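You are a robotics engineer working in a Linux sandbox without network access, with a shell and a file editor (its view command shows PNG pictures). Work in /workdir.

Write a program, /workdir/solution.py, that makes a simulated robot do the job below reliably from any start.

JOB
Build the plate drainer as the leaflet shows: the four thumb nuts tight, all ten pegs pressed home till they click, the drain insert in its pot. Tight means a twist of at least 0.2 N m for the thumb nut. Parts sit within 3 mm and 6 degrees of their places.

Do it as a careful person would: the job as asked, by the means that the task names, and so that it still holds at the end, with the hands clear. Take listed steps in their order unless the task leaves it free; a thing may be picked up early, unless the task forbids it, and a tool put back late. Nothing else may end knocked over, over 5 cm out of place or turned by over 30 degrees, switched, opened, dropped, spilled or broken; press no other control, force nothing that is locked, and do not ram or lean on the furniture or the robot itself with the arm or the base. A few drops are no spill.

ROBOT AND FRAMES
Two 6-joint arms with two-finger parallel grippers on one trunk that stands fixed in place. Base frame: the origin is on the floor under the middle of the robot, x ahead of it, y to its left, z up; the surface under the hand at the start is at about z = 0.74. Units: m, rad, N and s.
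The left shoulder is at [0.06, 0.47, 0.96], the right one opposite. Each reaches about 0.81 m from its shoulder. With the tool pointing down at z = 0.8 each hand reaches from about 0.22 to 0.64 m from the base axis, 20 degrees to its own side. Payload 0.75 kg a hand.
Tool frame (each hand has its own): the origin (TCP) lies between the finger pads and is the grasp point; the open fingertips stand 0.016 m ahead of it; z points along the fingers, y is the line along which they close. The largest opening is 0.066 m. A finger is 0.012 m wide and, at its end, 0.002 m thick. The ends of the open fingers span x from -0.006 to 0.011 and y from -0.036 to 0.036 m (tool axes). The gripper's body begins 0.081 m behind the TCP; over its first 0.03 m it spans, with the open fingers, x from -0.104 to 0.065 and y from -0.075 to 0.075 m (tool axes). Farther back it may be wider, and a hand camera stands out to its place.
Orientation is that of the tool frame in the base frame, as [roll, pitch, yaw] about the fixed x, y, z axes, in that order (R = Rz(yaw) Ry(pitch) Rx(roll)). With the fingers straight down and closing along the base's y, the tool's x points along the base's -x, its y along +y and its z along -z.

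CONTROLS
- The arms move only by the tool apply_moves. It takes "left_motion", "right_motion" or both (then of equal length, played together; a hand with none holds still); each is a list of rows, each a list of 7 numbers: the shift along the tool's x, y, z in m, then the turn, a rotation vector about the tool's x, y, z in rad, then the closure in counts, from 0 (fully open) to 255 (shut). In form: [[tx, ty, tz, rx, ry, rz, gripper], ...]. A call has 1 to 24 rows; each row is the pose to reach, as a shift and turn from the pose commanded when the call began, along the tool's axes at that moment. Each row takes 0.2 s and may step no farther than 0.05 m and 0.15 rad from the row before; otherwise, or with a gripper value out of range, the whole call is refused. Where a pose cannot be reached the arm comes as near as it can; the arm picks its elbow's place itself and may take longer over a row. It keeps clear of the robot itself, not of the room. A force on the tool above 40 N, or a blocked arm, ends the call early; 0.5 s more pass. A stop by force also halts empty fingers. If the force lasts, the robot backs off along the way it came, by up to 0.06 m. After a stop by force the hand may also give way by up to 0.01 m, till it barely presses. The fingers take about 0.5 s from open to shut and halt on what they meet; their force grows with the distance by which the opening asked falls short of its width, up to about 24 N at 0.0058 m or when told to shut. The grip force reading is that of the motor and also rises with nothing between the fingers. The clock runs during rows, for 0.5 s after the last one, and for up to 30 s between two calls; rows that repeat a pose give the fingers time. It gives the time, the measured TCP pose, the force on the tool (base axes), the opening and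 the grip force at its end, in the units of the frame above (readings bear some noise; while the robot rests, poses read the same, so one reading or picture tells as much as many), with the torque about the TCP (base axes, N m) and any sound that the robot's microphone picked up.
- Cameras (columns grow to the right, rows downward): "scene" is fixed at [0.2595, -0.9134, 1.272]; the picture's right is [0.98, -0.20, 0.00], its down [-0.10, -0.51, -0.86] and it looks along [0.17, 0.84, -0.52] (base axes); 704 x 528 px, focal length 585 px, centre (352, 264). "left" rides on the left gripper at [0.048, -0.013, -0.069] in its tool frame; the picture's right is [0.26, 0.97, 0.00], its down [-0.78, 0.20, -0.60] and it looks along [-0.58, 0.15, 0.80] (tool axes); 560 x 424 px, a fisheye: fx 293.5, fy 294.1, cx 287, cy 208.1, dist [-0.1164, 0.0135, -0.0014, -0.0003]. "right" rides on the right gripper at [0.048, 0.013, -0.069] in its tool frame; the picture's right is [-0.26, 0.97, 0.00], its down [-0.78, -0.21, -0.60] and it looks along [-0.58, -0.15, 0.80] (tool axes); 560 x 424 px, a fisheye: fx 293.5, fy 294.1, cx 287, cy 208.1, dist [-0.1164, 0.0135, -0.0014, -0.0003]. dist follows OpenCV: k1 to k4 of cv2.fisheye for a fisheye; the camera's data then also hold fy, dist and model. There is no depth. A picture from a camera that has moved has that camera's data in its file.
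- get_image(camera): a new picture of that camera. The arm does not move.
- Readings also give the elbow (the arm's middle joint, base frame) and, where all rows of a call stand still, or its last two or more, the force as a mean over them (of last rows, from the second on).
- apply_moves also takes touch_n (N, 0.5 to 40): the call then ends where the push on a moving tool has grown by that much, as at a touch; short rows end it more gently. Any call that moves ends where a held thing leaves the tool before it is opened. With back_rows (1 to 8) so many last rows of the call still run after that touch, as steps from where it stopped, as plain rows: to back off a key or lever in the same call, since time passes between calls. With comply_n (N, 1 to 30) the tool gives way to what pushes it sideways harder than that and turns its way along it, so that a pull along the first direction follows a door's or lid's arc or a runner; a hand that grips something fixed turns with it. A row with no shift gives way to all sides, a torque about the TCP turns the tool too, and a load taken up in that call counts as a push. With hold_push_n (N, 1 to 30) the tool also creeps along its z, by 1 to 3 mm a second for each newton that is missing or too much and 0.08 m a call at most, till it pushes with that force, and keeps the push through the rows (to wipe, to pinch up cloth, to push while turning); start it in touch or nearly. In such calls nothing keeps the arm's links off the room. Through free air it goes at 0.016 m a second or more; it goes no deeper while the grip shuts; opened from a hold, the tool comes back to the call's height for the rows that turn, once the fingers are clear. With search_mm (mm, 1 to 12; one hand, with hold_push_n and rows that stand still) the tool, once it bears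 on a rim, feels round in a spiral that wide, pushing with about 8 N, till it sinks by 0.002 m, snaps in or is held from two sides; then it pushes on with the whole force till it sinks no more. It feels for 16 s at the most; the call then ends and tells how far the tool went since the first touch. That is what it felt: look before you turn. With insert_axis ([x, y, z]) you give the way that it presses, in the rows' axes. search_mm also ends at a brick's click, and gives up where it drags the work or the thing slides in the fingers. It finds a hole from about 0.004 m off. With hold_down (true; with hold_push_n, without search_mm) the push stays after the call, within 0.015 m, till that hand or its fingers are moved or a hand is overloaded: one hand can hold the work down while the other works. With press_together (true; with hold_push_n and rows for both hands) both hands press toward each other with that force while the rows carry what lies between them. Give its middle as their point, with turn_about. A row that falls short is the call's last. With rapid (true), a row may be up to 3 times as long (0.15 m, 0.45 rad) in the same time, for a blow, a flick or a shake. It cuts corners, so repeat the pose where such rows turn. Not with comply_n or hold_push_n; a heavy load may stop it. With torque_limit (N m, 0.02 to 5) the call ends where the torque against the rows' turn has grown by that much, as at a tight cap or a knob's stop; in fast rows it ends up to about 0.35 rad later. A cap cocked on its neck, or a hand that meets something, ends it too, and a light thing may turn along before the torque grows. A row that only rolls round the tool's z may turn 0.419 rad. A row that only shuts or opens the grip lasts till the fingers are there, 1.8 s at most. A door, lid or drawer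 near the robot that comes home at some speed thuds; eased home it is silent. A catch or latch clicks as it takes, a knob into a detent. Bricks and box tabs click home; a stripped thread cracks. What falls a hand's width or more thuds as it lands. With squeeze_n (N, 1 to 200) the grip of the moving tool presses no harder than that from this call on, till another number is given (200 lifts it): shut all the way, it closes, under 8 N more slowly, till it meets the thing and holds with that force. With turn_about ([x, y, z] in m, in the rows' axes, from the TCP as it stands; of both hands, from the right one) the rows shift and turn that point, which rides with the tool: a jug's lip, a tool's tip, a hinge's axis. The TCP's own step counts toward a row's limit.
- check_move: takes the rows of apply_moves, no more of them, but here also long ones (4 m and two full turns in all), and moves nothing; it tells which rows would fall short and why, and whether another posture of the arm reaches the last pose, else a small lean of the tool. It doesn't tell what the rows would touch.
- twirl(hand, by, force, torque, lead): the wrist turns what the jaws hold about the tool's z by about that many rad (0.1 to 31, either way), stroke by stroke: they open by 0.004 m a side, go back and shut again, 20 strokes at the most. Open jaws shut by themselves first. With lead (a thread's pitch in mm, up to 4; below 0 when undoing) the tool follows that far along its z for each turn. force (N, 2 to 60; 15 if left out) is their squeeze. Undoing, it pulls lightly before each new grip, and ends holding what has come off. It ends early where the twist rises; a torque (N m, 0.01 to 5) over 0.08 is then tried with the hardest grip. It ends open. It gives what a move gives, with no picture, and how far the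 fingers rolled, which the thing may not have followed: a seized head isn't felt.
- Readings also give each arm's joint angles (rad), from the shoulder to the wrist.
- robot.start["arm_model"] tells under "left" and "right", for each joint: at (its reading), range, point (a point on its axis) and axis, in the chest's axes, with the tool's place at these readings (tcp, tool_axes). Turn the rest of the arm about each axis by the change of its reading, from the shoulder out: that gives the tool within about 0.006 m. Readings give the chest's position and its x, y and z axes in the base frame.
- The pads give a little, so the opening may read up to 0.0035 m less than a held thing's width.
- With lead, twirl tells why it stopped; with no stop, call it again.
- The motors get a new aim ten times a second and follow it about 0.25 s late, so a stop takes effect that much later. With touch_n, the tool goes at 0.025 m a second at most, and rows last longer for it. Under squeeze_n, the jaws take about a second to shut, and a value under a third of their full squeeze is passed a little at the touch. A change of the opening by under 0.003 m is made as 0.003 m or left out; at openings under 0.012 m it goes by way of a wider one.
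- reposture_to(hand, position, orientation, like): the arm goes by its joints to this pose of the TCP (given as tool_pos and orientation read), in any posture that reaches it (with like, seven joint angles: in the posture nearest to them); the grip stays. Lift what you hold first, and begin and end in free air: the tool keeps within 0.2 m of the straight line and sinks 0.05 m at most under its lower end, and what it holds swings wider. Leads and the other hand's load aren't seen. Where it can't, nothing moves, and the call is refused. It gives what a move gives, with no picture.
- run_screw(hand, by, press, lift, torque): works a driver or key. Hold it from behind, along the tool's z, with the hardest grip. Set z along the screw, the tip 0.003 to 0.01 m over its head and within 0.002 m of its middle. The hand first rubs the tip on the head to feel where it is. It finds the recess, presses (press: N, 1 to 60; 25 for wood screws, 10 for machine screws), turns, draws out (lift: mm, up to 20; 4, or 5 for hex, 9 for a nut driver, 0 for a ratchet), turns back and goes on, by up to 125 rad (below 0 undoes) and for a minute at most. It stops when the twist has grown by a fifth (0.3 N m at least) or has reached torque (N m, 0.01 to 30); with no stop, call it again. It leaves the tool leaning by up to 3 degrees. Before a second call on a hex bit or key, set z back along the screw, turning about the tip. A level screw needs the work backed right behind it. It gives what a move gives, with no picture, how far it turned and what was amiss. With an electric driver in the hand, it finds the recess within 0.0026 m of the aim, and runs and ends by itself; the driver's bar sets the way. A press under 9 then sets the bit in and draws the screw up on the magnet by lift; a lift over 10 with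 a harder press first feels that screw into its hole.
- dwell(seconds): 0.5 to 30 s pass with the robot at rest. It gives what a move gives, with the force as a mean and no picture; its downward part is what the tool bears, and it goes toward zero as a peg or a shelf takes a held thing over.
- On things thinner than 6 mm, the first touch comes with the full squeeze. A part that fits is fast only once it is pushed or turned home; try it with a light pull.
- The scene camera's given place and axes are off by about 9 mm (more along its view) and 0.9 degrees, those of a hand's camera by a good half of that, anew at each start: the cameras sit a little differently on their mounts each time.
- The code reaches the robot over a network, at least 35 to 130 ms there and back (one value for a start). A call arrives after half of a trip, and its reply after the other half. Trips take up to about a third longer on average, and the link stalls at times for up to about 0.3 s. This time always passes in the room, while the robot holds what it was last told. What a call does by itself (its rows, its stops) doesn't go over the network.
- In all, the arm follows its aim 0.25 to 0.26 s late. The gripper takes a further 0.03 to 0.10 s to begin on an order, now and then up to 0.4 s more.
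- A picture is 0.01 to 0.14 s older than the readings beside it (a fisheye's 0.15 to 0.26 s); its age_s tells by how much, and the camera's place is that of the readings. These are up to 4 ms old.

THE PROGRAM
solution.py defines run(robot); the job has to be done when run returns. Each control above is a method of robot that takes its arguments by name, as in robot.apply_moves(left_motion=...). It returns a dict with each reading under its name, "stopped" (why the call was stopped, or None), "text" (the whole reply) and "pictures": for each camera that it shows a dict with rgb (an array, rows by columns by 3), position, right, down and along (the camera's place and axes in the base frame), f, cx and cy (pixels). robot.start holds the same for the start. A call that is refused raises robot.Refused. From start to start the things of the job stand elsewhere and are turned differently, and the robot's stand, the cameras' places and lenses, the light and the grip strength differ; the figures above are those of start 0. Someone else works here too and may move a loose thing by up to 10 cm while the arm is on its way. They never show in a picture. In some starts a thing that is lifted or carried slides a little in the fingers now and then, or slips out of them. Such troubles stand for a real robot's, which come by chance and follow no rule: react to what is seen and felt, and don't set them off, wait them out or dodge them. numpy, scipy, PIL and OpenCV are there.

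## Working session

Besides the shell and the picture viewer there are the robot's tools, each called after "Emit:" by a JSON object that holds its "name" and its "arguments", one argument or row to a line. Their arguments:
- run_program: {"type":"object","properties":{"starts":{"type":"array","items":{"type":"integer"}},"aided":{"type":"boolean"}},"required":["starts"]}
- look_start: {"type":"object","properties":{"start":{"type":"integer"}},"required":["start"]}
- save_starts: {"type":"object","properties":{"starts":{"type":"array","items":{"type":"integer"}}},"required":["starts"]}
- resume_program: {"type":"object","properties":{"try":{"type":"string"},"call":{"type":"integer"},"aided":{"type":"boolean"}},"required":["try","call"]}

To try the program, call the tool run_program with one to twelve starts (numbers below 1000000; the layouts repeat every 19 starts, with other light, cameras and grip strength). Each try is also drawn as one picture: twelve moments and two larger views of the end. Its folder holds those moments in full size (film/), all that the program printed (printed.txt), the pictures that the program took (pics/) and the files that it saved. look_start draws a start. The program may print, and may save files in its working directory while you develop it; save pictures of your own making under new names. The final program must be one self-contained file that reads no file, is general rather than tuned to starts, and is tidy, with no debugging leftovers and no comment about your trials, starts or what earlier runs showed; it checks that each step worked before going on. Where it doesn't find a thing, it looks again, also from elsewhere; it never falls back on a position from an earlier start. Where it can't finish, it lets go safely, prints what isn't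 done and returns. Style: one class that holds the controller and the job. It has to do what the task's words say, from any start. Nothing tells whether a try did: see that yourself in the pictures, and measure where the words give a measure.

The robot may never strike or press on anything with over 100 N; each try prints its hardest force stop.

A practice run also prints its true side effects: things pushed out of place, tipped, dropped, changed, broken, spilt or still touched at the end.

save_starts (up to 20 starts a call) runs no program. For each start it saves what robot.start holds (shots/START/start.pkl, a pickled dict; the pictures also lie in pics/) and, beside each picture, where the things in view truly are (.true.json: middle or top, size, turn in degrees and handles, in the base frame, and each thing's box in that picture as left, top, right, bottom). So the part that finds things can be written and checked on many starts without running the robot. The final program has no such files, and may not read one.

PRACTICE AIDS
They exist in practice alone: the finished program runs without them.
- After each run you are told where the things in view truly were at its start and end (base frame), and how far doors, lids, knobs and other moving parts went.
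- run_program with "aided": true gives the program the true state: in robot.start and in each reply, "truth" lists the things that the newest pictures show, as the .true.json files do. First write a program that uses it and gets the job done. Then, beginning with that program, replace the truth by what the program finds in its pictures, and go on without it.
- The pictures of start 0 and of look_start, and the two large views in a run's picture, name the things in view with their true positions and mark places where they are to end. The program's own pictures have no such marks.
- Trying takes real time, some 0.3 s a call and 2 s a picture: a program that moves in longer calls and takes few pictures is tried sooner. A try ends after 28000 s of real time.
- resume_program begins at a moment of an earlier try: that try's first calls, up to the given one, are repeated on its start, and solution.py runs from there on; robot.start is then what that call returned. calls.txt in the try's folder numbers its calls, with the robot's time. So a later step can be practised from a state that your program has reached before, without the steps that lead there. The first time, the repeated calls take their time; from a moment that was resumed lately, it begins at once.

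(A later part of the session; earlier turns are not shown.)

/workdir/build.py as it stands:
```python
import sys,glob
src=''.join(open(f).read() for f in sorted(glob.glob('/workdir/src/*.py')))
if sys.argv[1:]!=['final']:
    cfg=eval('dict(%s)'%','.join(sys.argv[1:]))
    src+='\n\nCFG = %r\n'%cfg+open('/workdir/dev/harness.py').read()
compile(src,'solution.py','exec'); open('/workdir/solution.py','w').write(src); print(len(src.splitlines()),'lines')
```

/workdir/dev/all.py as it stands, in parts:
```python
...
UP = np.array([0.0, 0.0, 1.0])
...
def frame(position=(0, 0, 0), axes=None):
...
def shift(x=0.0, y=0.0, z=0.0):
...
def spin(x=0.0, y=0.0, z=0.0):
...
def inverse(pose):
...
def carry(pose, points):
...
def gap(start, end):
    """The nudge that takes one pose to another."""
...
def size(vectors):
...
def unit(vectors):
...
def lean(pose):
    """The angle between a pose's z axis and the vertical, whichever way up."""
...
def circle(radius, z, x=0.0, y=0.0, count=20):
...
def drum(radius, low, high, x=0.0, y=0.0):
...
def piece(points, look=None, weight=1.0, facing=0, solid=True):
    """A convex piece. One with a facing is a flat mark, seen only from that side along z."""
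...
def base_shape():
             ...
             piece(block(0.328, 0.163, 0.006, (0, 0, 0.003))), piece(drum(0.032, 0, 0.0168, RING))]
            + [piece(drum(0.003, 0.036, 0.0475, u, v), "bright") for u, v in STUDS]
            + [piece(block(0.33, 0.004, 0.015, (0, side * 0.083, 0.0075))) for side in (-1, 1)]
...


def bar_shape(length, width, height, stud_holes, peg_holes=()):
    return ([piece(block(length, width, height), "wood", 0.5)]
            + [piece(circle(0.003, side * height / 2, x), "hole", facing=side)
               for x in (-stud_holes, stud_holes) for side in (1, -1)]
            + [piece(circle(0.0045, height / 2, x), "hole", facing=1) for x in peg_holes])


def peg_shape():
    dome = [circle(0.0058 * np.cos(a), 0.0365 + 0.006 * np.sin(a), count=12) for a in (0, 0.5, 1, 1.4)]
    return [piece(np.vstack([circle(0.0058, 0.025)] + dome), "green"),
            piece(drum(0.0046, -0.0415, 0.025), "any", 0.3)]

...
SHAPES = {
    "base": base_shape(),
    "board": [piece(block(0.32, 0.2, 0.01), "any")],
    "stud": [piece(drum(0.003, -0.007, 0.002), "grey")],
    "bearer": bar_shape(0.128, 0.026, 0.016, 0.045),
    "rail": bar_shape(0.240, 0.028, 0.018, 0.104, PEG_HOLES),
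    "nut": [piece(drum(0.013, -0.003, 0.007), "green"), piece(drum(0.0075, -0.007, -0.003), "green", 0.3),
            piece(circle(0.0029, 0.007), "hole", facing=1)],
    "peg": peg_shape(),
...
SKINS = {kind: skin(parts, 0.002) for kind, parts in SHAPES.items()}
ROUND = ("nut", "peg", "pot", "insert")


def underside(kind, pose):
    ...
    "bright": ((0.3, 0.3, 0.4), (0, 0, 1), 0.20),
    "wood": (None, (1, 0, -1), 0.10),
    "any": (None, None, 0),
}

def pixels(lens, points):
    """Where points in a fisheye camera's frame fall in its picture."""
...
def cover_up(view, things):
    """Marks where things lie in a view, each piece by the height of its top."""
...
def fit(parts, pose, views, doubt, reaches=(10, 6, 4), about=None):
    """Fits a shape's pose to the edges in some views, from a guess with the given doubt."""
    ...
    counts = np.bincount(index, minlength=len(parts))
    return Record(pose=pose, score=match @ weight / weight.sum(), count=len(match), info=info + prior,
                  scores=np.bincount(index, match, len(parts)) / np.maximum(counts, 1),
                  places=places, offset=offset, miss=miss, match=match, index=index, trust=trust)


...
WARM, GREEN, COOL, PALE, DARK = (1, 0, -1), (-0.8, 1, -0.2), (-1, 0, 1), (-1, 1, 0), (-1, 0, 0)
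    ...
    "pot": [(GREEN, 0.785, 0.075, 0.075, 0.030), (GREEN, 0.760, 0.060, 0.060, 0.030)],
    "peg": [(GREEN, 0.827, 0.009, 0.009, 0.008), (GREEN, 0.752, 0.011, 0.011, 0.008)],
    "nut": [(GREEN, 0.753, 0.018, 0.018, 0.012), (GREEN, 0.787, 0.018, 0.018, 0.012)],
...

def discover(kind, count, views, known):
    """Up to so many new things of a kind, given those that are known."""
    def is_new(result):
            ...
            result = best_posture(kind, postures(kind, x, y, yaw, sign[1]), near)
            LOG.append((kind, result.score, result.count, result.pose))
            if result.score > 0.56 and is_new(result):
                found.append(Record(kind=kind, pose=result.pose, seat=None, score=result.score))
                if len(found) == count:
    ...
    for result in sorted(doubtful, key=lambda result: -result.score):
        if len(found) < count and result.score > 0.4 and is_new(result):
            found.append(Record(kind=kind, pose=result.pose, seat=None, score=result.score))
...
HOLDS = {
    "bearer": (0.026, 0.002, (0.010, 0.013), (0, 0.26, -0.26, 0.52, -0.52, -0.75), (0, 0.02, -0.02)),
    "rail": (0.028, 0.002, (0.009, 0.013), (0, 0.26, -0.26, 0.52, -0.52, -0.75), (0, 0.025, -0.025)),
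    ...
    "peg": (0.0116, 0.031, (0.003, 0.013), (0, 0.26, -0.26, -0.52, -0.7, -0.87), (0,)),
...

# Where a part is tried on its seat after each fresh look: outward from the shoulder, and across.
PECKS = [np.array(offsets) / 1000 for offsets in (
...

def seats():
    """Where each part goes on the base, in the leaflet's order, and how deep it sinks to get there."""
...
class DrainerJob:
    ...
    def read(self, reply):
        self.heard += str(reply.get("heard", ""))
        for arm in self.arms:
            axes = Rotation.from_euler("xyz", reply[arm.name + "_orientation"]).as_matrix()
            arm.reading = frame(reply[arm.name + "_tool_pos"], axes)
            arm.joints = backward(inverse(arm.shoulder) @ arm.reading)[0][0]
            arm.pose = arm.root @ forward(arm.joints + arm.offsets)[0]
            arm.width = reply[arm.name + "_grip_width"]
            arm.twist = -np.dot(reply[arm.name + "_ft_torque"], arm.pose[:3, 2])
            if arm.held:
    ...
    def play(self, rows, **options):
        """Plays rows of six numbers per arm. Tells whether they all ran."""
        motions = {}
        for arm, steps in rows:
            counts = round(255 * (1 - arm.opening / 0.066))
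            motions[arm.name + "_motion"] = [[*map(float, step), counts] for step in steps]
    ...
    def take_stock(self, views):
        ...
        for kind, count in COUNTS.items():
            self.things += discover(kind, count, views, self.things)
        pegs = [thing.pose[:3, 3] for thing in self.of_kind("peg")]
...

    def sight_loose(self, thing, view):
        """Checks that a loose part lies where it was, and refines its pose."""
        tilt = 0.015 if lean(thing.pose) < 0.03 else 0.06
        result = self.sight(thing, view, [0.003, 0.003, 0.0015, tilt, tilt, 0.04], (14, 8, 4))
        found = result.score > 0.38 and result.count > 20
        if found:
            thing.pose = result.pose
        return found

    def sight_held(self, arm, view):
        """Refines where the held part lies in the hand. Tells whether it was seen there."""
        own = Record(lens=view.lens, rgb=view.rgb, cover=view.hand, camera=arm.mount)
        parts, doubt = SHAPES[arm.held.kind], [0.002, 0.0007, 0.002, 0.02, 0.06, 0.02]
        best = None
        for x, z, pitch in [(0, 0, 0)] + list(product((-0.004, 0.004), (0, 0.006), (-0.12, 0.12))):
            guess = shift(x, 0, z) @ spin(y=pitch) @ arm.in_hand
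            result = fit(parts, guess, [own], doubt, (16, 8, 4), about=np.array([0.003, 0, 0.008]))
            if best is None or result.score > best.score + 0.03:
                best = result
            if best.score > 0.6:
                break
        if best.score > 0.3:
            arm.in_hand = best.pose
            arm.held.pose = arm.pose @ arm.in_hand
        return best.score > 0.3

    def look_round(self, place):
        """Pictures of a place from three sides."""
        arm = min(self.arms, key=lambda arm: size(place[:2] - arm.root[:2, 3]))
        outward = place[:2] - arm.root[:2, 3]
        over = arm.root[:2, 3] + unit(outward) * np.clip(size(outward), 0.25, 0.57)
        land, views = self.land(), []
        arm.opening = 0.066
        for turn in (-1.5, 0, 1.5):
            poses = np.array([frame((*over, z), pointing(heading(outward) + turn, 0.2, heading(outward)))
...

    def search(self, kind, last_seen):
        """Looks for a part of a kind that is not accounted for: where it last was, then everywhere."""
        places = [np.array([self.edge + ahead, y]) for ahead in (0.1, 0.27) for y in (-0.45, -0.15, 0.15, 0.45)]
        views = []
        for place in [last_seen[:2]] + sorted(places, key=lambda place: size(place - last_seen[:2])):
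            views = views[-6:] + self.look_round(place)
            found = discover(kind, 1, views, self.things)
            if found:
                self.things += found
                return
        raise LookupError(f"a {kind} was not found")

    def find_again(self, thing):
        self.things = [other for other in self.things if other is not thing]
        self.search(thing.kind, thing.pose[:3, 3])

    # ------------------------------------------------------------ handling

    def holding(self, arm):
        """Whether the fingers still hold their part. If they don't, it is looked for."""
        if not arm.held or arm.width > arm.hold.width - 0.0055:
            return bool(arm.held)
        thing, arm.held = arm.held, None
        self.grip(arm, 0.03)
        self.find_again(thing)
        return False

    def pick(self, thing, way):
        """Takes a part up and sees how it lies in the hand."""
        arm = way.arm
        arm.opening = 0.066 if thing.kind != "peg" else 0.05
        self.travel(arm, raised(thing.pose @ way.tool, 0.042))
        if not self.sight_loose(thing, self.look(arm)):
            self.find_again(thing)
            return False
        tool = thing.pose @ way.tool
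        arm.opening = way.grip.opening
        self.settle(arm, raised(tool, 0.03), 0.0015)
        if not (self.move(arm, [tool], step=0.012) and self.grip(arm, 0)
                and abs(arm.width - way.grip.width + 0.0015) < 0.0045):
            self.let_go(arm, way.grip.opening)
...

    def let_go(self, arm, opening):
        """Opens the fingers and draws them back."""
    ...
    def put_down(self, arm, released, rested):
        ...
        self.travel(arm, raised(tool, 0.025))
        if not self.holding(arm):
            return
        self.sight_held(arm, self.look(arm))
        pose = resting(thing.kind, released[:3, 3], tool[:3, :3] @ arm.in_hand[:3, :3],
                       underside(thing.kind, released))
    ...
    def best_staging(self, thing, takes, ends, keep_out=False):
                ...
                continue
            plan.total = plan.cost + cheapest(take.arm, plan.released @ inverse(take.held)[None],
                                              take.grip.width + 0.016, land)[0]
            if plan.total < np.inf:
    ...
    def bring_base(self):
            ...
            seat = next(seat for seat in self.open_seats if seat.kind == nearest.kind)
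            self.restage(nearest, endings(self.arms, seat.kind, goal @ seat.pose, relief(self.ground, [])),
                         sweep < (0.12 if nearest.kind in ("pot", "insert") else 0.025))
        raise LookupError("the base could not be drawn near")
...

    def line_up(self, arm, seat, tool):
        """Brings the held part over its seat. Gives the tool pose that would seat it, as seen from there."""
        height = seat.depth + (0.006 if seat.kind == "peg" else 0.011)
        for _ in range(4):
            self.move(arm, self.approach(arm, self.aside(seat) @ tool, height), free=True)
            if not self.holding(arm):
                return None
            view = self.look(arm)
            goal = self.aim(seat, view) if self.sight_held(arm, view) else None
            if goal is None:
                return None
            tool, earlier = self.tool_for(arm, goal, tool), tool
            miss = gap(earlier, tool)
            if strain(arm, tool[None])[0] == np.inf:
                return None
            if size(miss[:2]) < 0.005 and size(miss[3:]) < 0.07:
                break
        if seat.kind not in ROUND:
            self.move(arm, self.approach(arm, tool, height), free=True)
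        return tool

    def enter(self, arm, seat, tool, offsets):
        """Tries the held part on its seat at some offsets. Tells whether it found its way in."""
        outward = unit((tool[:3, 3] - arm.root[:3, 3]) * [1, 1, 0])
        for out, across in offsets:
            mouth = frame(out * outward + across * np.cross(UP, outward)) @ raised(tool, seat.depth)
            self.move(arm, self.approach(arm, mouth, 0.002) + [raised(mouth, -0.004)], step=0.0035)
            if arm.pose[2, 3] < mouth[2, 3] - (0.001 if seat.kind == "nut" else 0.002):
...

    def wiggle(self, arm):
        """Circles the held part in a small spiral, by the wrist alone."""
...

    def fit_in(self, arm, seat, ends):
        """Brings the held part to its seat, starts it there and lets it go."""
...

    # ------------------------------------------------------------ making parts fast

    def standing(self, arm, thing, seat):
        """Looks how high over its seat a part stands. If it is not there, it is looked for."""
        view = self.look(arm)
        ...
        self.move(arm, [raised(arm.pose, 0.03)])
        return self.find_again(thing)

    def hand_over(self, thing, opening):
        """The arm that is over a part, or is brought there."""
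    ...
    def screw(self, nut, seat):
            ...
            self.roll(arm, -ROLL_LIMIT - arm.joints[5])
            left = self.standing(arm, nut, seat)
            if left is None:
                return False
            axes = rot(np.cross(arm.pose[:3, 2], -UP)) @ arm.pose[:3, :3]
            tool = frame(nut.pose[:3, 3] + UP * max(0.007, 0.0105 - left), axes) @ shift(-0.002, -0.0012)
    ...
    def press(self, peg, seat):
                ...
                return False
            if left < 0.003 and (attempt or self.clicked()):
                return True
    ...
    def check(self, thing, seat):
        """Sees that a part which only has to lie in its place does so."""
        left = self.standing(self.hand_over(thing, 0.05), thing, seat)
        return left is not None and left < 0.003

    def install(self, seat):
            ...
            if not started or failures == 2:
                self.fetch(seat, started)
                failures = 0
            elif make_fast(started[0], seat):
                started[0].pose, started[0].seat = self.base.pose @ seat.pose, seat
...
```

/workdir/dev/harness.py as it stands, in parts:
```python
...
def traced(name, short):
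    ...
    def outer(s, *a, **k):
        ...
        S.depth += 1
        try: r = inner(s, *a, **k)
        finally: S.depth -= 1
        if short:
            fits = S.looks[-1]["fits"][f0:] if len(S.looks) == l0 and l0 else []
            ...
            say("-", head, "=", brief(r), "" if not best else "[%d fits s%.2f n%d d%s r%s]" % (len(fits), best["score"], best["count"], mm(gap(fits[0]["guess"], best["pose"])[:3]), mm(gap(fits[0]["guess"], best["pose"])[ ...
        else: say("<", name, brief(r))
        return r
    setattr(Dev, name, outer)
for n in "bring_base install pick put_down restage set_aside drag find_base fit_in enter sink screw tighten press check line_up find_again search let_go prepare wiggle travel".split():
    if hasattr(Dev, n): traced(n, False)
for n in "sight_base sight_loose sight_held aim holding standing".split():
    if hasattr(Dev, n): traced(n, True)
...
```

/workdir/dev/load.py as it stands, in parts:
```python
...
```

```bash
cd /workdir && cat > dev/e1.py <<'E'
from ed import *
rep('''            + [piece(circle(0.003, side * height / 2, x), "hole", facing=side)''','''            + [piece(circle(0.0032, side * height / 2, x), "hole", facing=side)''')
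rep('''piece(circle(0.0045, height / 2, x), "hole", facing=1)''','''piece(circle(0.005, height / 2, x), "hole", facing=1)''')
rep('''    return [piece(np.vstack([circle(0.0058, 0.025)] + dome), "green"),
            piece(drum(0.0046, -0.0415, 0.025), "any", 0.3)]''','''    return [piece(np.vstack([circle(0.0058, 0.026)] + dome), "green"),
            piece(drum(0.005, -0.0425, 0.026), "any", 0.3)]''')
rep('''piece(circle(0.0029, 0.007), "hole", facing=1)''','''piece(circle(0.0031, 0.007), "hole", facing=1)''')
rep('''[piece(drum(0.003, 0.036, 0.0475, u, v), "bright")''','''[piece(drum(0.0027, 0.036, 0.0475, u, v), "bright")''')
rep('''    "wood": (None, (1, 0, -1), 0.10),
''','''    "wood": (None, (1, 0, -1), 0.10),
    "pale": (None, (-0.5, 0, 1), 0.10),
''')
rep('''ROUND = ("nut", "peg", "pot", "insert")
''','''ROUND = ("nut", "peg", "pot", "insert")
FOOT = piece(circle(0.005, -0.0425), "pale", 2.0, solid=False)
''')
E
./py dev/e1.py; cat > dev/t2.py <<'E'
import sys; sys.path.insert(0,'dev')
from ov import *
import time
def foot_fit(own,in_hand):
    parts=SHAPES['peg']+[FOOT]; doubt=[.002,.0007,.002,.02,.04,.02]; about=carry(in_hand,[0,0,.031]); res=[]
    for pitch in (0,.05,-.05,.1,-.1,.15,-.15,.2,-.2,.25,-.25,.3,-.3,.35,-.35):
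        g=frame(about)@spin(y=pitch)@frame(-about)@in_hand
        r=fit(parts,g,[own],doubt,(10,6,4),about=about); res.append((pitch,r))
    return res
ims=[]
for run in sys.argv[1:]:
  D=rundata(run)
  for n in sorted(D['by']):
    L=D['by'][n]
    if L.get('held') and L['held'][0]=='peg' and any(f['kind']=='rail' for f in L['fits']):
        v=view_of(L); own=Record(lens=v.lens,rgb=v.rgb,cover=v.hand,camera=L['mount'])
        t0=time.time(); res=foot_fit(own,L['held'][1]); p,r=max(res,key=lambda x:x[1].score)
        print(n,'%.2fs'%(time.time()-t0),p,r.scores,gap(L['held'][1],r.pose)*1000,' '.join('%d/%d'%(100*x.score,100*x.scores[2]) for _,x in sorted(res,key=lambda a:a[0])))
        foot=pixels(v.lens,carry(inverse(L['mount'])@r.pose,[0,0,-.0415]))
        z=6; im=cv2.resize((255*(cv2.imread(L['file'])[...,::-1]/255)**.7).astype(np.uint8),None,fx=z,fy=z,interpolation=cv2.INTER_CUBIC)
        drawfit(own,SHAPES['peg']+[FOOT],r.pose,im,z)
        x,y=(foot*z).astype(int); im=np.pad(im,((150,150),(150,150),(0,0)))[y:y+300,x:x+300].copy()
        cv2.putText(im,'#%d'%n,(4,24),0,.8,(255,255,0),2); ims.append(im)
sheet(ims,'v/s.png',5,1)
E
./py dev/t2.py 029_start19 027_start19 028_start19
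```

```text
227 0.10s 0 [0.63 0.81 0.58] [ -1.08  -0.27   0.07  18.54 -10.96  -9.93] 31/26 31/24 31/23 28/7 37/18 38/16 62/56 66/57 46/19 45/14 44/20 33/2 30/0 35/12 28/12
262 0.10s -0.05 [0.74 0.86 0.59] [  0.04   0.08  -0.46  12.43 -27.52  -7.63] 25/14 26/17 32/15 35/17 38/19 42/18 71/59 68/59 46/11 42/10 37/12 37/13 33/5 36/13 28/13
288 0.10s -0.05 [0.61 0.78 0.58] [ -0.49  -0.71   0.5   29.58 -31.   -16.56] 22/6 26/10 25/9 27/8 33/12 34/14 65/58 63/58 43/11 38/8 40/16 39/15 32/5 36/15 35/15
294 0.10s 0 [0.79 0.87 0.6 ] [  0.97   0.62  -1.27 -11.93   3.04   7.47] 30/16 33/17 35/15 38/16 43/14 45/14 73/56 73/59 69/59 43/9 31/14 31/17 30/16 32/16 32/12
301 0.10s 0.05 [0.82 0.88 0.58] [  3.07   1.28  -2.68 -24.07  67.09  15.47] 30/15 37/17 36/15 39/15 41/14 44/14 46/15 45/13 74/58 69/58 47/12 30/5 32/8 33/14 34/13
309 0.10s 0.2 [0.86 0.89 0.55] [  5.93   1.82  -4.69 -31.15 190.19  23.89] 37/15 41/16 44/16 44/14 45/15 45/14 47/15 48/16 47/14 46/12 48/13 74/54 30/7 31/12 37/21
317 0.10s 0 [0.85 0.47 0.14] [-0.78 -0.21  0.61  4.54 -2.13 -3.31] 42/14 43/14 43/15 44/14 45/14 45/10 45/13 46/14 45/13 45/13 46/13 37/7 36/6 36/7 32/9
319 0.10s -0.05 [0.82 0.48 0.19] [  0.01   0.15   0.24   0.58 -40.49  -0.57] 40/14 43/15 44/15 44/12 45/12 46/13 47/19 46/15 41/16 40/16 27/3 28/7 31/12 31/10 30/4
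348 0.11s -0.1 [0.85 0.87 0.59] [  0.08   0.72   0.46  -3.67 -63.74   1.25] 27/9 37/18 36/16 38/15 48/17 74/58 70/58 67/58 47/12 30/12 28/12 30/13 25/1 31/16 32/16
372 0.09s -0.05 [0.59 0.76 0.5 ] [  0.11   0.45  -0.66  -2.31 -12.78   0.34] 45/43 28/19 33/23 39/28 36/19 34/16 59/49 57/49 39/4 43/12 36/15 33/18 29/0 30/1 40/25
227 0.09s -0.05 [0.69 0.78 0.49] [ -0.45  -0.03   0.42  11.43 -42.07  -9.11] 29/15 28/12 30/13 37/16 39/17 42/16 63/49 60/49 45/12 42/7 39/10 39/21 39/19 27/0 28/0
260 0.09s 0.05 [0.86 0.86 0.53] [  1.7    0.02  -3.27  12.33  78.27 -11.17] 43/31 41/25 47/28 45/24 43/22 42/18 43/15 47/15 72/53 72/53 45/9 42/11 41/2 41/0 45/0
266 0.10s 0.1 [0.84 0.81 0.54] [  4.07   0.39  -3.87  -3.02 104.86   3.54] 44/20 45/21 44/18 43/15 44/18 44/19 43/18 43/11 49/12 70/53 63/54 62/54 46/14 49/15 35/8
268 0.07s 0.05 [0.68 0.55 0.53] [ 2.79  0.7  -2.53 -7.48 65.6  10.41] 38/15 38/15 39/16 39/17 38/15 40/16 45/12 43/13 57/52 54/54 54/54 35/20 47/61 44/0 45/0
275 0.11s 0.35 [0.82 0.28 0.  ] [  5.72   0.09 -10.65  -1.15 354.12   2.67] 39/15 36/13 38/11 42/15 44/13 42/9 44/7 44/9 44/11 46/14 31/2 35/10 35/0 46/0 50/0Traceback (most recent call last):
  File "/workdir/dev/t2.py", line 23, in <module>
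    cv2.putText(im,'#%d'%n,(4,24),0,.8,(255,255,0),2); ims.append(im)
    ~~~~~~~~~~~^^^^^^^^^^^^^^^^^^^^^^^^^^^^^^^^^^^^^^
cv2.error: OpenCV(4.12.0) :-1: error: (-5:Bad argument) in function 'putText'
> Overload resolution failed:
>  - Layout of the output array img is incompatible with cv::Mat
>  - Expected Ptr<cv::UMat> for argument 'img'
```

View /workdir/v/s.png

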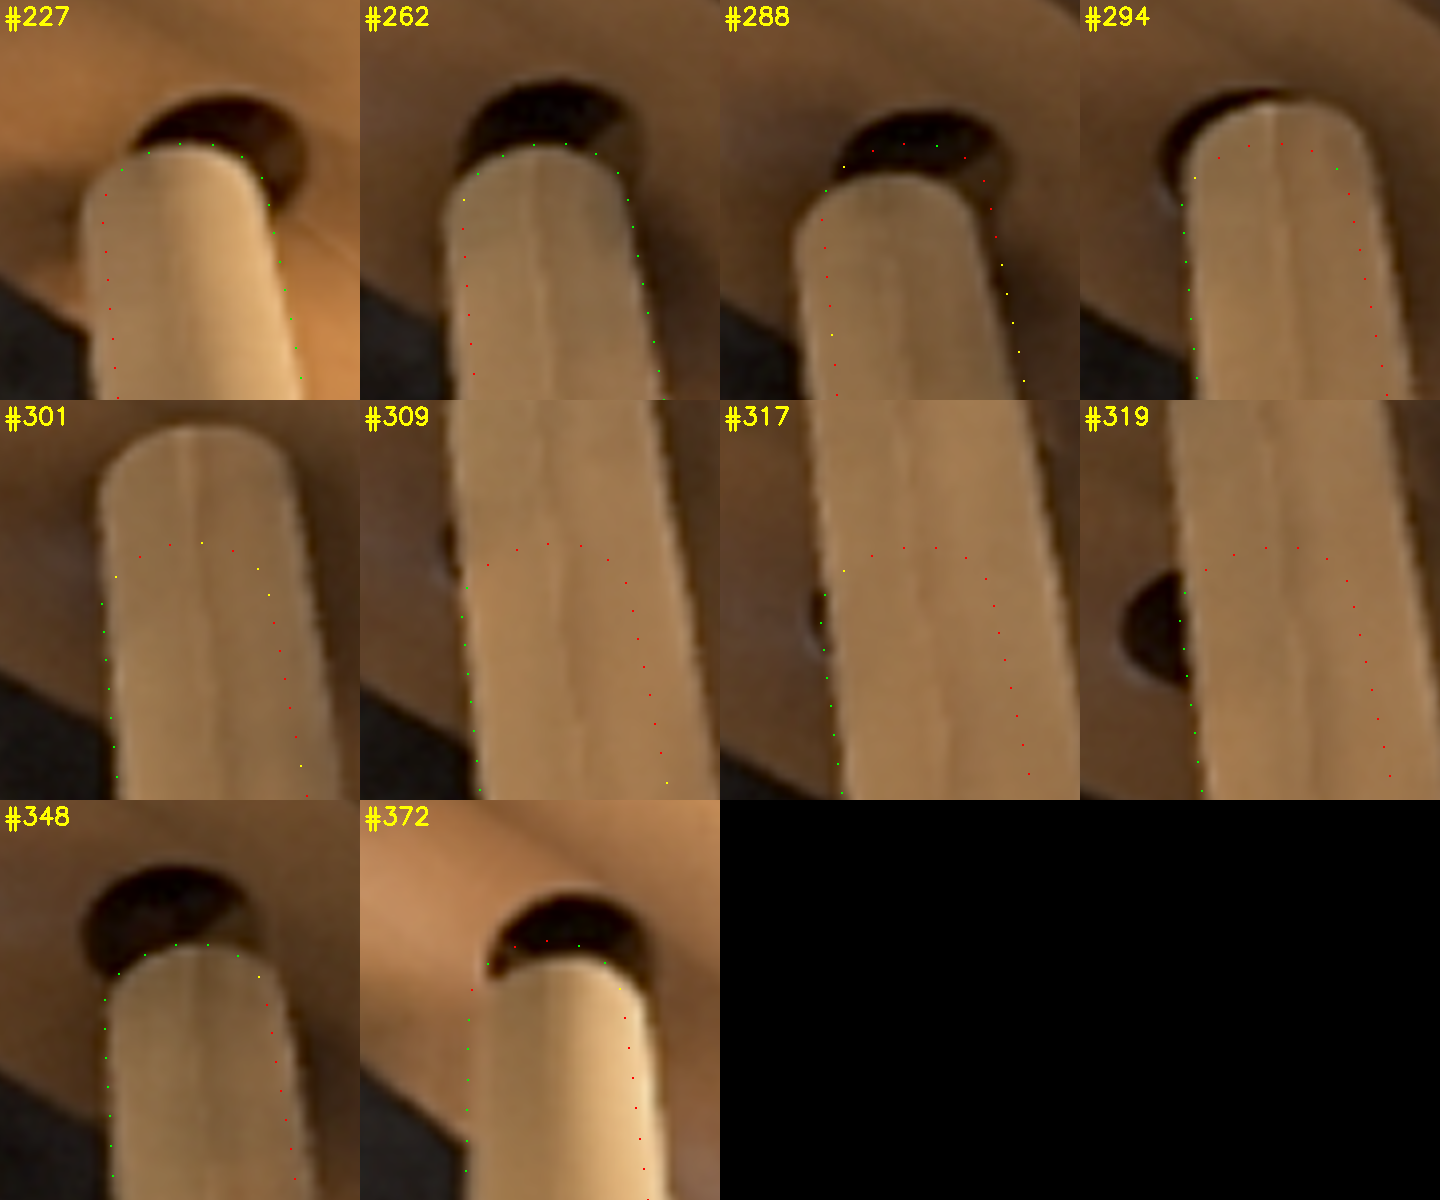

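```bash
cd /workdir && cat > dev/t3.py <<'E'
import sys; sys.path.insert(0,'dev')
from ov import *
for run in sys.argv[1:]:
  D=rundata(run)
  for n in sorted(D['by']):
    L=D['by'][n]; pf=[f for f in L['fits'] if f['kind']=='peg']
    if not L.get('held') and len(pf)==4:
        v=view_of(L); goal=pf[0]['guess']
        cover_up(v,[t for t in v.things if t.kind in HOLDS and not(t.kind=='peg' and size(t.pose[:2,3]-goal[:2,3])<.01)])
        o=''
        for tilt,about in ((.02,None),(.03,goal[:3,3]-UP*.035)):
            b=max((fit(SHAPES['peg'],raised(goal,h),[v],[.001 if about is None else .0005]*2+[.003,tilt,tilt,.01],about=about) for h in np.arange(0,.0135,.004)),key=lambda r:r.score)
            o+=' | s%.2f %s %s sd%.2f'%(b.score,b.scores,gap(goal,b.pose)*1000,1000*np.sqrt(np.linalg.inv(b.info)[2,2]))
        ob=max(pf,key=lambda f:f['score']); print(n,L['arm'],'old %.1f'%(1000*(ob['pose'][2,3]-goal[2,3])),o)
E
./py dev/t3.py 029_start19 028_start19 027_start19; grep -h -e HEARD runs/029_start19/log.txt | cut -c1-140
cat > dev/t4.py <<'E'
import sys; sys.path.insert(0,'dev')
from ov import *
D=rundata('029_start19')
for ns in ((273,275,277),(334,336,338)):
    V=[view_of(D['by'][n]) for n in ns]; LOG.clear()
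    known=[t for t in V[0].things]
    F=discover('peg',1,V,known)
    print([(f.score,f.pose[:3,3]) for f in F])
    for l in sorted(LOG,key=lambda l:-l[1])[:5]: print('  %.2f'%l[1],l[2],l[3][:3,3]*1000,l[3][:3,2])
E
./py dev/t4.py;  ./py dev/ov.py 029_start19 273 277 334 336 -c 2 -s .6
```

```text
236 left old 7.5  | s0.83 [0.93 0.57] [ -0.73   0.37   9.39  -9.32 -10.84   0.02] sd1.88 | s0.85 [0.94 0.61] [ -0.99   0.57  10.89 -12.53 -19.65  -0.02] sd2.13
244 left old 3.0  | s0.83 [0.92 0.54] [-0.8   0.18  2.5  -4.05 -7.64  0.08] sd1.96 | s0.84 [0.93 0.52] [ -1.3    0.53   6.15 -12.07 -28.03  -0.03] sd2.19
250 left old 2.8  | s0.84 [0.9  0.63] [-0.68  0.48  2.24 -6.6  -6.72  0.06] sd1.91 | s0.87 [0.94 0.62] [ -1.29   0.78   5.89 -17.04 -27.87  -0.09] sd2.12
268 right old 11.7  | s0.11 [0.   0.34] [ 0.12 -0.21 11.78 -3.09 -2.33  0.01] sd2.08 | s0.16 [0.14 0.24] [ -0.64  -0.03  -1.06   0.27 -16.62   0.01] sd2.33
277 left old 1.4  | s0.31 [0.24 0.41] [-0.02 -0.04  7.39  0.46 -0.74 -0.  ] sd1.41 | s0.31 [0.25 0.41] [-0.1  -0.11  7.45  2.43 -2.28 -0.  ] sd1.58
355 right old 8.8  | s0.86 [0.92 0.72] [-0.02 -0.88  9.79  6.4  -4.74 -0.04] sd1.16 | s0.86 [0.92 0.72] [ -0.38  -1.02  10.75  17.48 -10.33  -0.04] sd1.40
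363 right old -0.0  | s0.71 [0.74 0.64] [-0.15 -0.9   0.76  6.98 -4.92 -0.01] sd1.27 | s0.77 [0.82 0.63] [ -0.65  -1.19   2.21  25.08 -17.02  -0.11] sd1.67
379 right old 14.4  | s0.84 [0.93 0.62] [ -0.02   0.44  15.46 -13.79  -0.2   -0.02] sd1.38 | s0.82 [0.91 0.61] [  0.15   0.62  14.86 -14.12   2.68  -0.02] sd1.70
387 right old 2.4  | s0.78 [0.83 0.62] [-0.78 -0.58  2.08  3.17 -7.67 -0.05] sd1.58 | s0.82 [0.88 0.61] [ -0.98  -0.64   3.62  13.81 -22.94  -0.04] sd1.84
    #241 372.1 app L3 (424.8,80.1,867.4) s0.547 q5=0.04 F[5, -4, 22] Tz0.03 w0.0 HEARD snap
    #360 585.2 app R3 (418.5,12.0,867.8) s0.553 q5=0.04 F[6, 8, 15] Tz0.01 w0.0 HEARD snap
    #384 622.0 app R3 (419.8,-46.2,868.1) s0.548 q5=0.05 F[0, 0, 17] Tz0.02 w0.0 HEARD snap
[(np.float64(0.8452795051099902), array([0.44, 0.03, 0.75]))]
  0.85 39 [442.73  33.89 751.55] [-0.02  1.    0.02]
  0.40 42 [ 368.22 -106.92  792.19] [0. 0. 1.]
  0.29 40 [670.43  89.59 793.77] [0. 0. 1.]
  0.28 73 [415.07 -69.68 793.32] [0. 0. 1.]
  0.26 84 [616.85 -93.29 792.44] [-0. -0.  1.]
[(np.float64(0.7877919286664079), array([ 0.56, -0.05,  0.74]))]
  0.79 171 [557.75 -50.98 744.84] [0.44 0.9  0.  ]
  0.28 101 [441.86  -6.48 793.05] [-0. -0.  1.]
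  0.25 108 [ 635.42 -101.99  794.99] [0. 0. 1.]
  0.23 103 [ 395.64 -194.69  792.69] [0. 0. 1.]
  0.22 99 [ 380.21 -160.53  793.73] [-0. -0.  1.]
```

View /workdir/v/s.png

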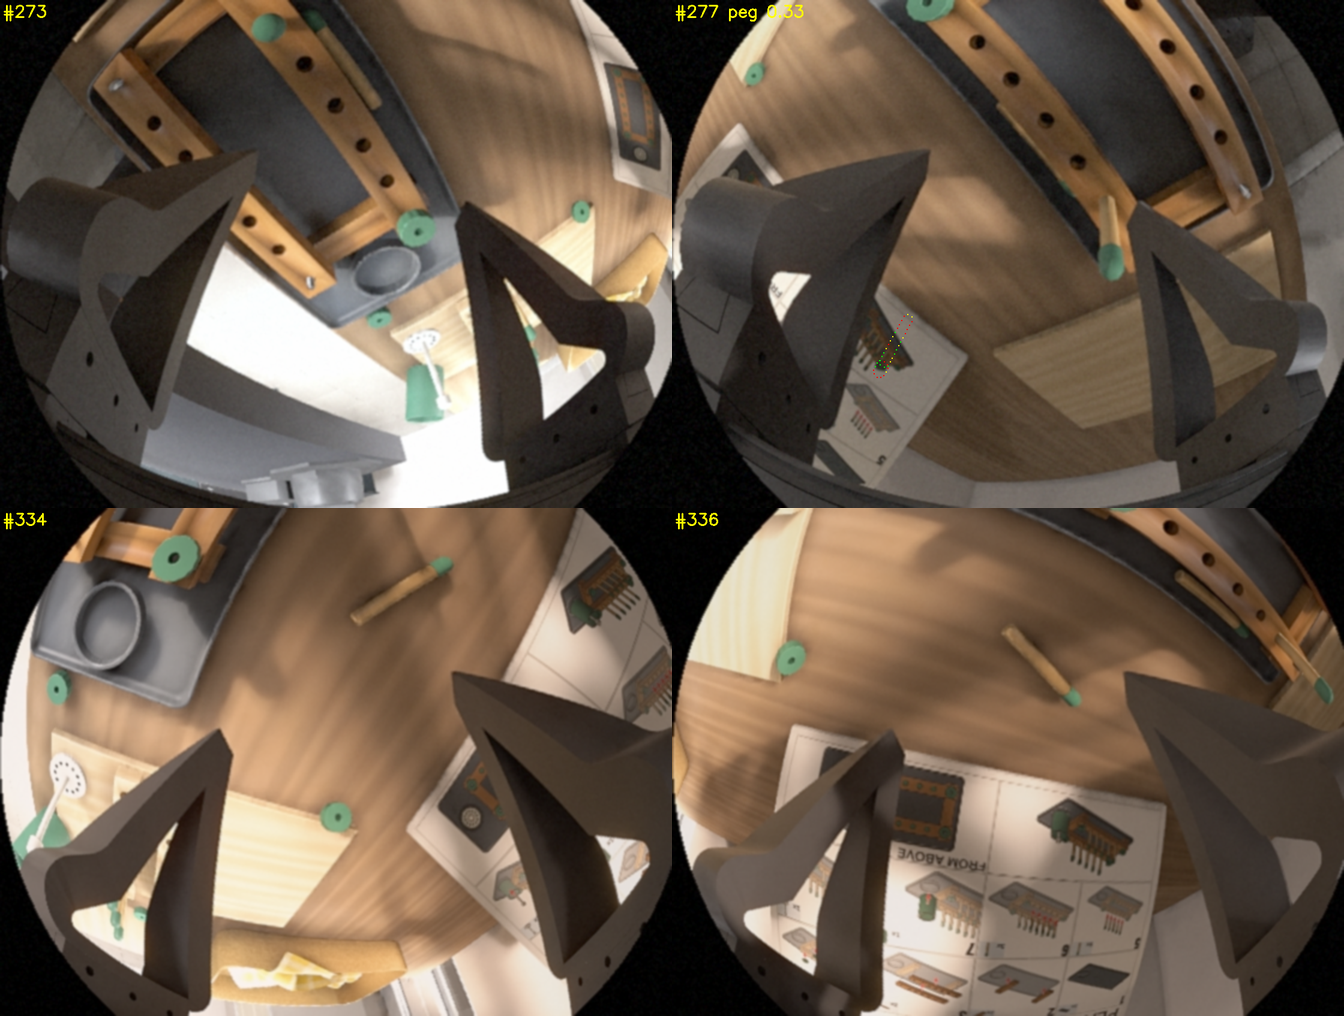

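```bash
cd /workdir && cat > dev/e1.py <<'E'
from ed import *
rep('''    return Record(pose=pose, score=match @ weight / weight.sum(), count=len(match), info=info + prior,
                  scores=np.bincount(index, match, len(parts)) / np.maximum(counts, 1),
                  places=places, offset=offset, miss=miss, match=match, index=index, trust=trust)
''','''    return Record(pose=pose, score=match @ weight / weight.sum(), count=len(match), info=info + prior,
                  scores=np.bincount(index, match, len(parts)) / np.maximum(counts, 1))
''')
between('# Where a part is tried on its seat','def seats():','''# Where a part is tried on its seat, each time after a fresh look: outward from the shoulder, and across.
PECKS = np.array([(0, 0), (0, 0), (-0.7, 0), (0.7, 0), (0, 0.7), (0, -0.7), (0, 0), (-1.4, 0), (1.4, 0),
                  (0, 1.4), (0, -1.4), (-2.2, 0), (2.2, 0), (0, 0)]) / 1000


''')
rep('''        for arm in self.arms:
            arm.in_step &= done
        return done
''','''        for arm in self.arms:
            arm.in_step &= done
            if arm.held and arm.width < arm.hold.width - 0.0055:
                thing, arm.held = arm.held, None
                raise InterruptedError(thing)
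        return done
''')
rep('''        """Plays rows of six numbers per arm. Tells whether they all ran."""''','''        """Plays rows of six numbers per arm. Tells whether they all ran.

        Here and below, an InterruptedError names a part that is no longer where it was thought to be.
        """''')
between('''    def sight_loose(self, thing, view):''','''    def look_round(self, place):''','''    def sight_loose(self, thing, view):
        """Checks that a loose part lies where it was, and refines its pose."""
        tilt = 0.015 if lean(thing.pose) < 0.03 else 0.06
        result = self.sight(thing, view, [0.003, 0.003, 0.0015, tilt, tilt, 0.04], (14, 8, 4))
        if result.score < 0.38 or result.count < 20:
            raise InterruptedError(thing)
        thing.pose = result.pose

    def sight_held(self, arm, view, foot=False):
        """Refines where the held part lies in the hand. Tells whether it was seen there.

        A peg swivels easily between the pads, so its foot is looked for along the whole swing.
        """
        own = [Record(lens=view.lens, rgb=view.rgb, cover=view.hand, camera=arm.mount)]
        parts, doubt = SHAPES[arm.held.kind], [0.002, 0.0007, 0.002, 0.02, 0.05, 0.02]
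        pads = np.array([0.003, 0, 0.008])
        best = None
        for x, z, pitch in [(0, 0, 0)] + list(product((-0.004, 0.004), (0, 0.006), (-0.12, 0.12))):
            result = fit(parts, shift(x, 0, z) @ spin(y=pitch) @ arm.in_hand, own, doubt, (16, 8, 4), pads)
            if best is None or result.score > best.score + 0.03:
                best = result
            if best.score > 0.6:
                break
        seen = best.score > 0.3
        if foot and seen:
            best = max((fit(parts + [FOOT], frame(pads) @ spin(y=pitch) @ frame(-pads) @ best.pose, own, doubt,
                            about=pads) for pitch in np.arange(-0.4, 0.41, 0.05)), key=lambda result: result.score)
            seen = best.scores[-1] > 0.33
        if seen:
            arm.in_hand = best.pose
            arm.held.pose = arm.pose @ arm.in_hand
        return seen

''')
between('''    def search(self, kind, last_seen):''','''    def let_go(self, arm, opening):''','''    def search(self, kind, last_seen):
        """Looks for a part of a kind that is not accounted for: where it last was, then everywhere."""
        places = [np.array([self.edge + ahead, y]) for ahead in (0.1, 0.27) for y in (-0.45, -0.15, 0.15, 0.45)]
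        views = []
        for place in [last_seen[:2]] + sorted(places, key=lambda place: size(place - last_seen[:2])):
            views += self.look_round(place)
            self.sight_base(views[-2])
            found = discover(kind, 1, views[-9:], self.things, 0.56)
            if found:
                break
        else:
            found = discover(kind, 1, views, self.things, 0.4)
        if not found:
            raise LookupError(f"a {kind} was not found")
        self.things += found

    def persist(self, step, *arguments):
        """Tries a step. If a part goes astray in it, that part is looked for and the step counts as failed."""
        try:
            return step(*arguments)
        except InterruptedError as astray:
            thing, = astray.args
        self.things = [other for other in self.things if other is not thing]
        self.search(thing.kind, thing.pose[:3, 3])
        return False

    # ------------------------------------------------------------ handling

    def pick(self, thing, way):
        """Takes a part up, after a look from close by."""
        arm = way.arm
        arm.opening = 0.066 if thing.kind != "peg" else 0.05
        self.travel(arm, raised(thing.pose @ way.tool, 0.042))
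        self.sight_loose(thing, self.look(arm))
        tool = thing.pose @ way.tool
        arm.opening = way.grip.opening
        self.settle(arm, raised(tool, 0.03), 0.0015)
        if not (self.move(arm, [tool], step=0.012) and self.grip(arm, 0)
                and abs(arm.width - way.grip.width + 0.0015) < 0.0045):
            self.let_go(arm, way.grip.opening)
            raise InterruptedError(thing)
        slip = carry(inverse(arm.pose), tool[:3, 3]) * [1, 0, 1]
        arm.held, arm.hold, arm.in_hand = thing, way.grip, shift(*slip) @ way.held
        self.move(arm, [raised(arm.pose, 0.04 if thing.kind == "peg" else 0.025)], step=0.008)

''')
rep('''        if not self.holding(arm):
            return
        self.sight_held(arm, self.look(arm))
''','''        self.sight_held(arm, self.look(arm))
''')
rep('''        if not self.sight_loose(thing, self.look(arm)):
            self.find_again(thing)

    def best''','''        self.sight_loose(thing, self.look(arm))

    def best''')
rep('''            plan.total = plan.cost + cheapest(take.arm, plan.released @ inverse(take.held)[None],
                                              take.grip.width + 0.016, land)[0]''','''            tool = raised(plan.released @ inverse(take.held), 0.004 * bool(take.arm.held))
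            plan.total = plan.cost + cheapest(take.arm, tool[None], take.grip.width + 0.016, land)[0]''')
rep('''            self.find_again(thing)
        elif self.pick(thing, plan.take):
            self.put_down(plan.take.arm, plan.released, plan.rested)
''','''            raise InterruptedError(thing)
        self.pick(thing, plan.take)
        self.put_down(plan.take.arm, plan.released, plan.rested)
''')
rep('''            self.restage(nearest, endings(self.arms, seat.kind, goal @ seat.pose, relief(self.ground, [])),
                         sweep < (0.12 if nearest.kind in ("pot", "insert") else 0.025))''','''            ends = endings(self.arms, seat.kind, goal @ seat.pose, relief(self.ground, []))
            self.persist(self.restage, nearest, ends, sweep < (0.12 if nearest.kind in ("pot", "insert") else 0.025))''')
rep('''def discover(kind, count, views, known):
    """Up to so many new things of a kind, given those that are known."""''','''def discover(kind, count, views, known, enough):
    """Up to so many new things of a kind that fit well enough, given those that are known."""''')
rep('''            LOG.append((kind, result.score, result.count, result.pose))
''','')
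rep('''found.append(Record(kind=kind, pose=result.pose, seat=None, score=result.score))''','''found.append(Record(kind=kind, pose=result.pose, seat=None))''',2)
rep('''result.score > 0.4 and is_new(result)''','''result.score > enough and is_new(result)''')
rep('''discover(kind, count, views, self.things)''','''discover(kind, count, views, self.things, 0.4)''')
rep('''(GREEN, 0.752, 0.011, 0.011, 0.008)],''','''(GREEN, 0.752, 0.011, 0.011, 0.008),
            (GREEN, 0.850, 0.009, 0.009, 0.008)],''')
between('''    def line_up(self, arm, seat, tool):''','''    def wiggle(self, arm):''','''    def line_up(self, arm, seat, tool):
        """Brings the held part over its seat. Gives the tool pose that would seat it, as seen from there."""
        height = seat.depth + (0.005 if seat.kind == "peg" else 0.011)
        for _ in range(4):
            self.move(arm, self.approach(arm, self.aside(seat) @ tool, height), free=True)
            view = self.look(arm)
            goal = self.aim(seat, view) if self.sight_held(arm, view, seat.kind == "peg") else None
            if goal is None:
                continue
            tool, earlier = self.tool_for(arm, goal, tool), tool
            miss = gap(earlier, tool)
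            if strain(arm, tool[None])[0] == np.inf:
                break
            if size(miss[:2]) < 0.005 and size(miss[3:]) < 0.07:
                if seat.kind not in ROUND:
                    self.move(arm, self.approach(arm, tool, height), free=True)
                return tool
        return None

    def enter(self, arm, seat, tool, out, across):
        """Tries the held part on its seat, a little off its aim. Tells whether it found its way in."""
        outward = unit((tool[:3, 3] - arm.root[:3, 3]) * [1, 1, 0])
        mouth = frame(out * outward + across * np.cross(UP, outward)) @ raised(tool, seat.depth)
        self.move(arm, self.approach(arm, mouth, 0.002) + [raised(mouth, -0.004)], step=0.0035)
        return arm.pose[2, 3] < mouth[2, 3] - (0.001 if seat.kind == "nut" else 0.002)

''')
between('''    def fit_in(self, arm, seat, ends):''','''    # ------------------------------------------------------------ making parts fast''','''    def lodge(self, arm, seat, tool):
        """Gets a part that has found its way in so far that it can be let go. Tells whether it was."""
        thing, goal = arm.held, self.base.pose @ seat.pose
        if seat.kind == "nut":
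            arm.held, thing.pose = None, raised(goal, 0.005)
            self.stroke(arm, 0.41)
            return True
        sunk = self.sink(arm, raised(tool, 0.005 * (seat.kind == "peg")))
        if seat.kind == "peg":
            sunk = self.sight_held(arm, self.look(arm)) and thing.pose[2, 3] < goal[2, 3] + seat.depth - 0.004
        if sunk:
            thing.pose = raised(goal, thing.pose[2, 3] - goal[2, 3])
            self.let_go(arm, arm.hold.width + 0.012)
        return sunk

    def fit_in(self, arm, seat, ends):
        """Brings the held part to its seat and starts it there, or else puts it down."""
        goal = self.base.pose @ seat.pose
        tools = goal @ TURNINGS[seat.kind] @ inverse(arm.in_hand)
        cost, index = cheapest(arm, tools, arm.hold.width + 0.002, self.land(arm.held))
        tool = self.tool_for(arm, goal, tools[index])
        if cost < np.inf:
            self.travel(arm, self.aside(seat) @ raised(tool, seat.depth + 0.024))
            for offset in PECKS:
                tool = self.line_up(arm, seat, tool)
                if tool is None:
                    break
                self.heard = ""
                if self.enter(arm, seat, tool, *offset) and self.lodge(arm, seat, tool):
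                    return
                if arm.pose[2, 3] < tool[2, 3] + seat.depth - 0.003:
                    self.move(arm, [raised(arm.pose, tool[2, 3] + seat.depth + 0.008 - arm.pose[2, 3])], step=0.006)
        self.set_aside(arm, ends)

    def fetch(self, seat, stuck):
        """Takes the handiest loose part of its kind to a seat, or else to a place where it is handier."""
        kind, land = seat.kind, self.land()
        loose = sorted(stuck or [thing for thing in self.of_kind(kind) if not thing.seat],
                       key=lambda thing: size(thing.pose[:2, 3] - self.base.pose[:2, 3]))
        if not loose:
            return self.search(kind, self.base.pose[:3, 3])
        ends = endings(self.arms, kind, self.base.pose @ seat.pose, land)
        options = [(way, thing) for thing in loose[:4]
                   for way in ways(self.arms, kind, thing.pose, land, lambda arm: ends[arm.name], True)[:1]]
        if not options:
            return self.restage(min(loose, key=lambda thing: lean(thing.pose)), ends)
        way, thing = min(options, key=lambda option: option[0].cost)
        self.pick(thing, way)
        return self.fit_in(way.arm, seat, ends)

''')
rep('''Looks how high over its seat a part stands. If it is not there, it is looked for.''','''Looks how high over its seat a part stands.''')
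rep('''        return self.find_again(thing)

    def hand_over''','''        raise InterruptedError(thing)

    def hand_over''')
rep('''            if left is None:
                return False
''','',2)
rep('''                left = self.standing(arm, nut, seat)
                return left is not None and left < 0.0025
''','''                return self.standing(arm, nut, seat) < 0.0025
''')
rep('''            if left < 0.003 and (attempt or self.clicked()):''','''            if left < (0.007 if self.clicked() else 0.002 if attempt else -1):''')
rep('''        left = self.standing(self.hand_over(thing, 0.05), thing, seat)
        return left is not None and left < 0.003
''','''        return self.standing(self.hand_over(thing, 0.05), thing, seat) < 0.003
''')
rep('''                self.fetch(seat, started)
''','''                self.persist(self.fetch, seat, started)
''')
rep('''            elif make_fast(started[0], seat):''','''            elif self.persist(make_fast, started[0], seat):''')
E
./py dev/e1.py && grep -n "holding\|find_again" src/*.py; sed -i 's/fit_in enter sink screw/fit_in enter lodge sink screw/; s/sight_base sight_loose sight_held aim holding standing/sight_base sight_loose sight_held aim standing/' dev/harness.py; python3 - <<'E'
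s=open('/workdir/dev/harness.py').read()
s=s.replace('''        try: r = inner(s, *a, **k)
        finally: S.depth -= 1
        if short:''','''        err = None
        try: r = inner(s, *a, **k)
        except InterruptedError as e: err = e; r = "ASTRAY"
        finally: S.depth -= 1
        if short:''')
s=s.replace('''        else: say("<", name, brief(r))
        return r''','''        else: say("<", name, brief(r))
        if err: raise err
        return r''')
open('/workdir/dev/harness.py','w').write(s)
E
cat > ex/peck.py <<'E'
# pecks with looks: acceptance of the peg hole
rng=np.random.default_rng(1)
def offs(arm,seat,tag):
    v=job.look(arm); ok=job.sight_held(arm,v,True); g=job.aim(seat,v)
    foot=carry(arm.held.pose,[0,0,-.0425]); d=foot-carry(g,[0,0,-.0425+seat.depth])
    ray=unit(foot-v.camera[:3,3]); dp=d-ray*d[2]/ray[2]
    say('X',tag,ok,'d',mm(d),'plane',mm(dp[:2]),'axis',mm(arm.held.pose[:2,2]),'inhand',mm(carry(arm.in_hand,[0,0,.031])),'%.3f'%np.arctan2(-arm.in_hand[0,2],-arm.in_hand[2,2]))
    return g
seat=job.open_seats[0]; land=job.land()
ends=endings(job.arms,'peg',job.base.pose@seat.pose,land)
loose=sorted([t for t in job.of_kind('peg') if not t.seat],key=lambda t:size(t.pose[:2,3]-job.base.pose[:2,3]))
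way,thing=min([(w,t) for t in loose[:4] for w in ways(job.arms,'peg',t.pose,land,lambda a:ends[a.name],True)[:1]],key=lambda o:o[0].cost)
job.pick(thing,way); arm=way.arm
goal=job.base.pose@seat.pose; tools=goal@TURNINGS['peg']@inverse(arm.in_hand); c,i=cheapest(arm,tools,.013,job.land(thing)); tool=job.tool_for(arm,goal,tools[i])
job.travel(arm,raised(tool,seat.depth+.024))
for k in range(26):
    tool=job.line_up(arm,seat,tool)
    if tool is None: break
    o=np.r_[rng.uniform(-1,1,2)*(0 if k<6 else .0015),0]
    mouth=frame(o)@raised(tool,seat.depth)
    job.move(arm,job.approach(arm,mouth,.002),step=.0035)
    say('X',k,'aim',mm(o[:2]),'hover',mm(carry(arm.held.pose,[0,0,-.0425])-carry(tool@arm.in_hand,[0,0,-.0425+seat.depth])))
    offs(arm,seat,'  hover')
    job.move(arm,[raised(mouth,-.004)],step=.0035)
    say('X','  down',mm(arm.pose[:3,3]-mouth[:3,3]))
    keep=arm.in_hand; offs(arm,seat,'  touch')
    if arm.pose[2,3]<mouth[2,3]-.002:
        arm.in_hand=keep; r=job.sink(arm,raised(tool,.005)); say('X','  sunk',r,mm(arm.pose[:3,3]-mouth[:3,3]))
        job.move(arm,[raised(arm.pose,tool[2,3]+seat.depth+.008-arm.pose[2,3])],step=.006)
E
python3 build.py "resume='/workdir/runs/027_start19/ck/217.pkl'" "script='/workdir/ex/peck.py'"
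```

```text
src/e_plan.py:65:    """The cost of holding each tool pose; infinite where it is out of reach."""
1858 lines
```

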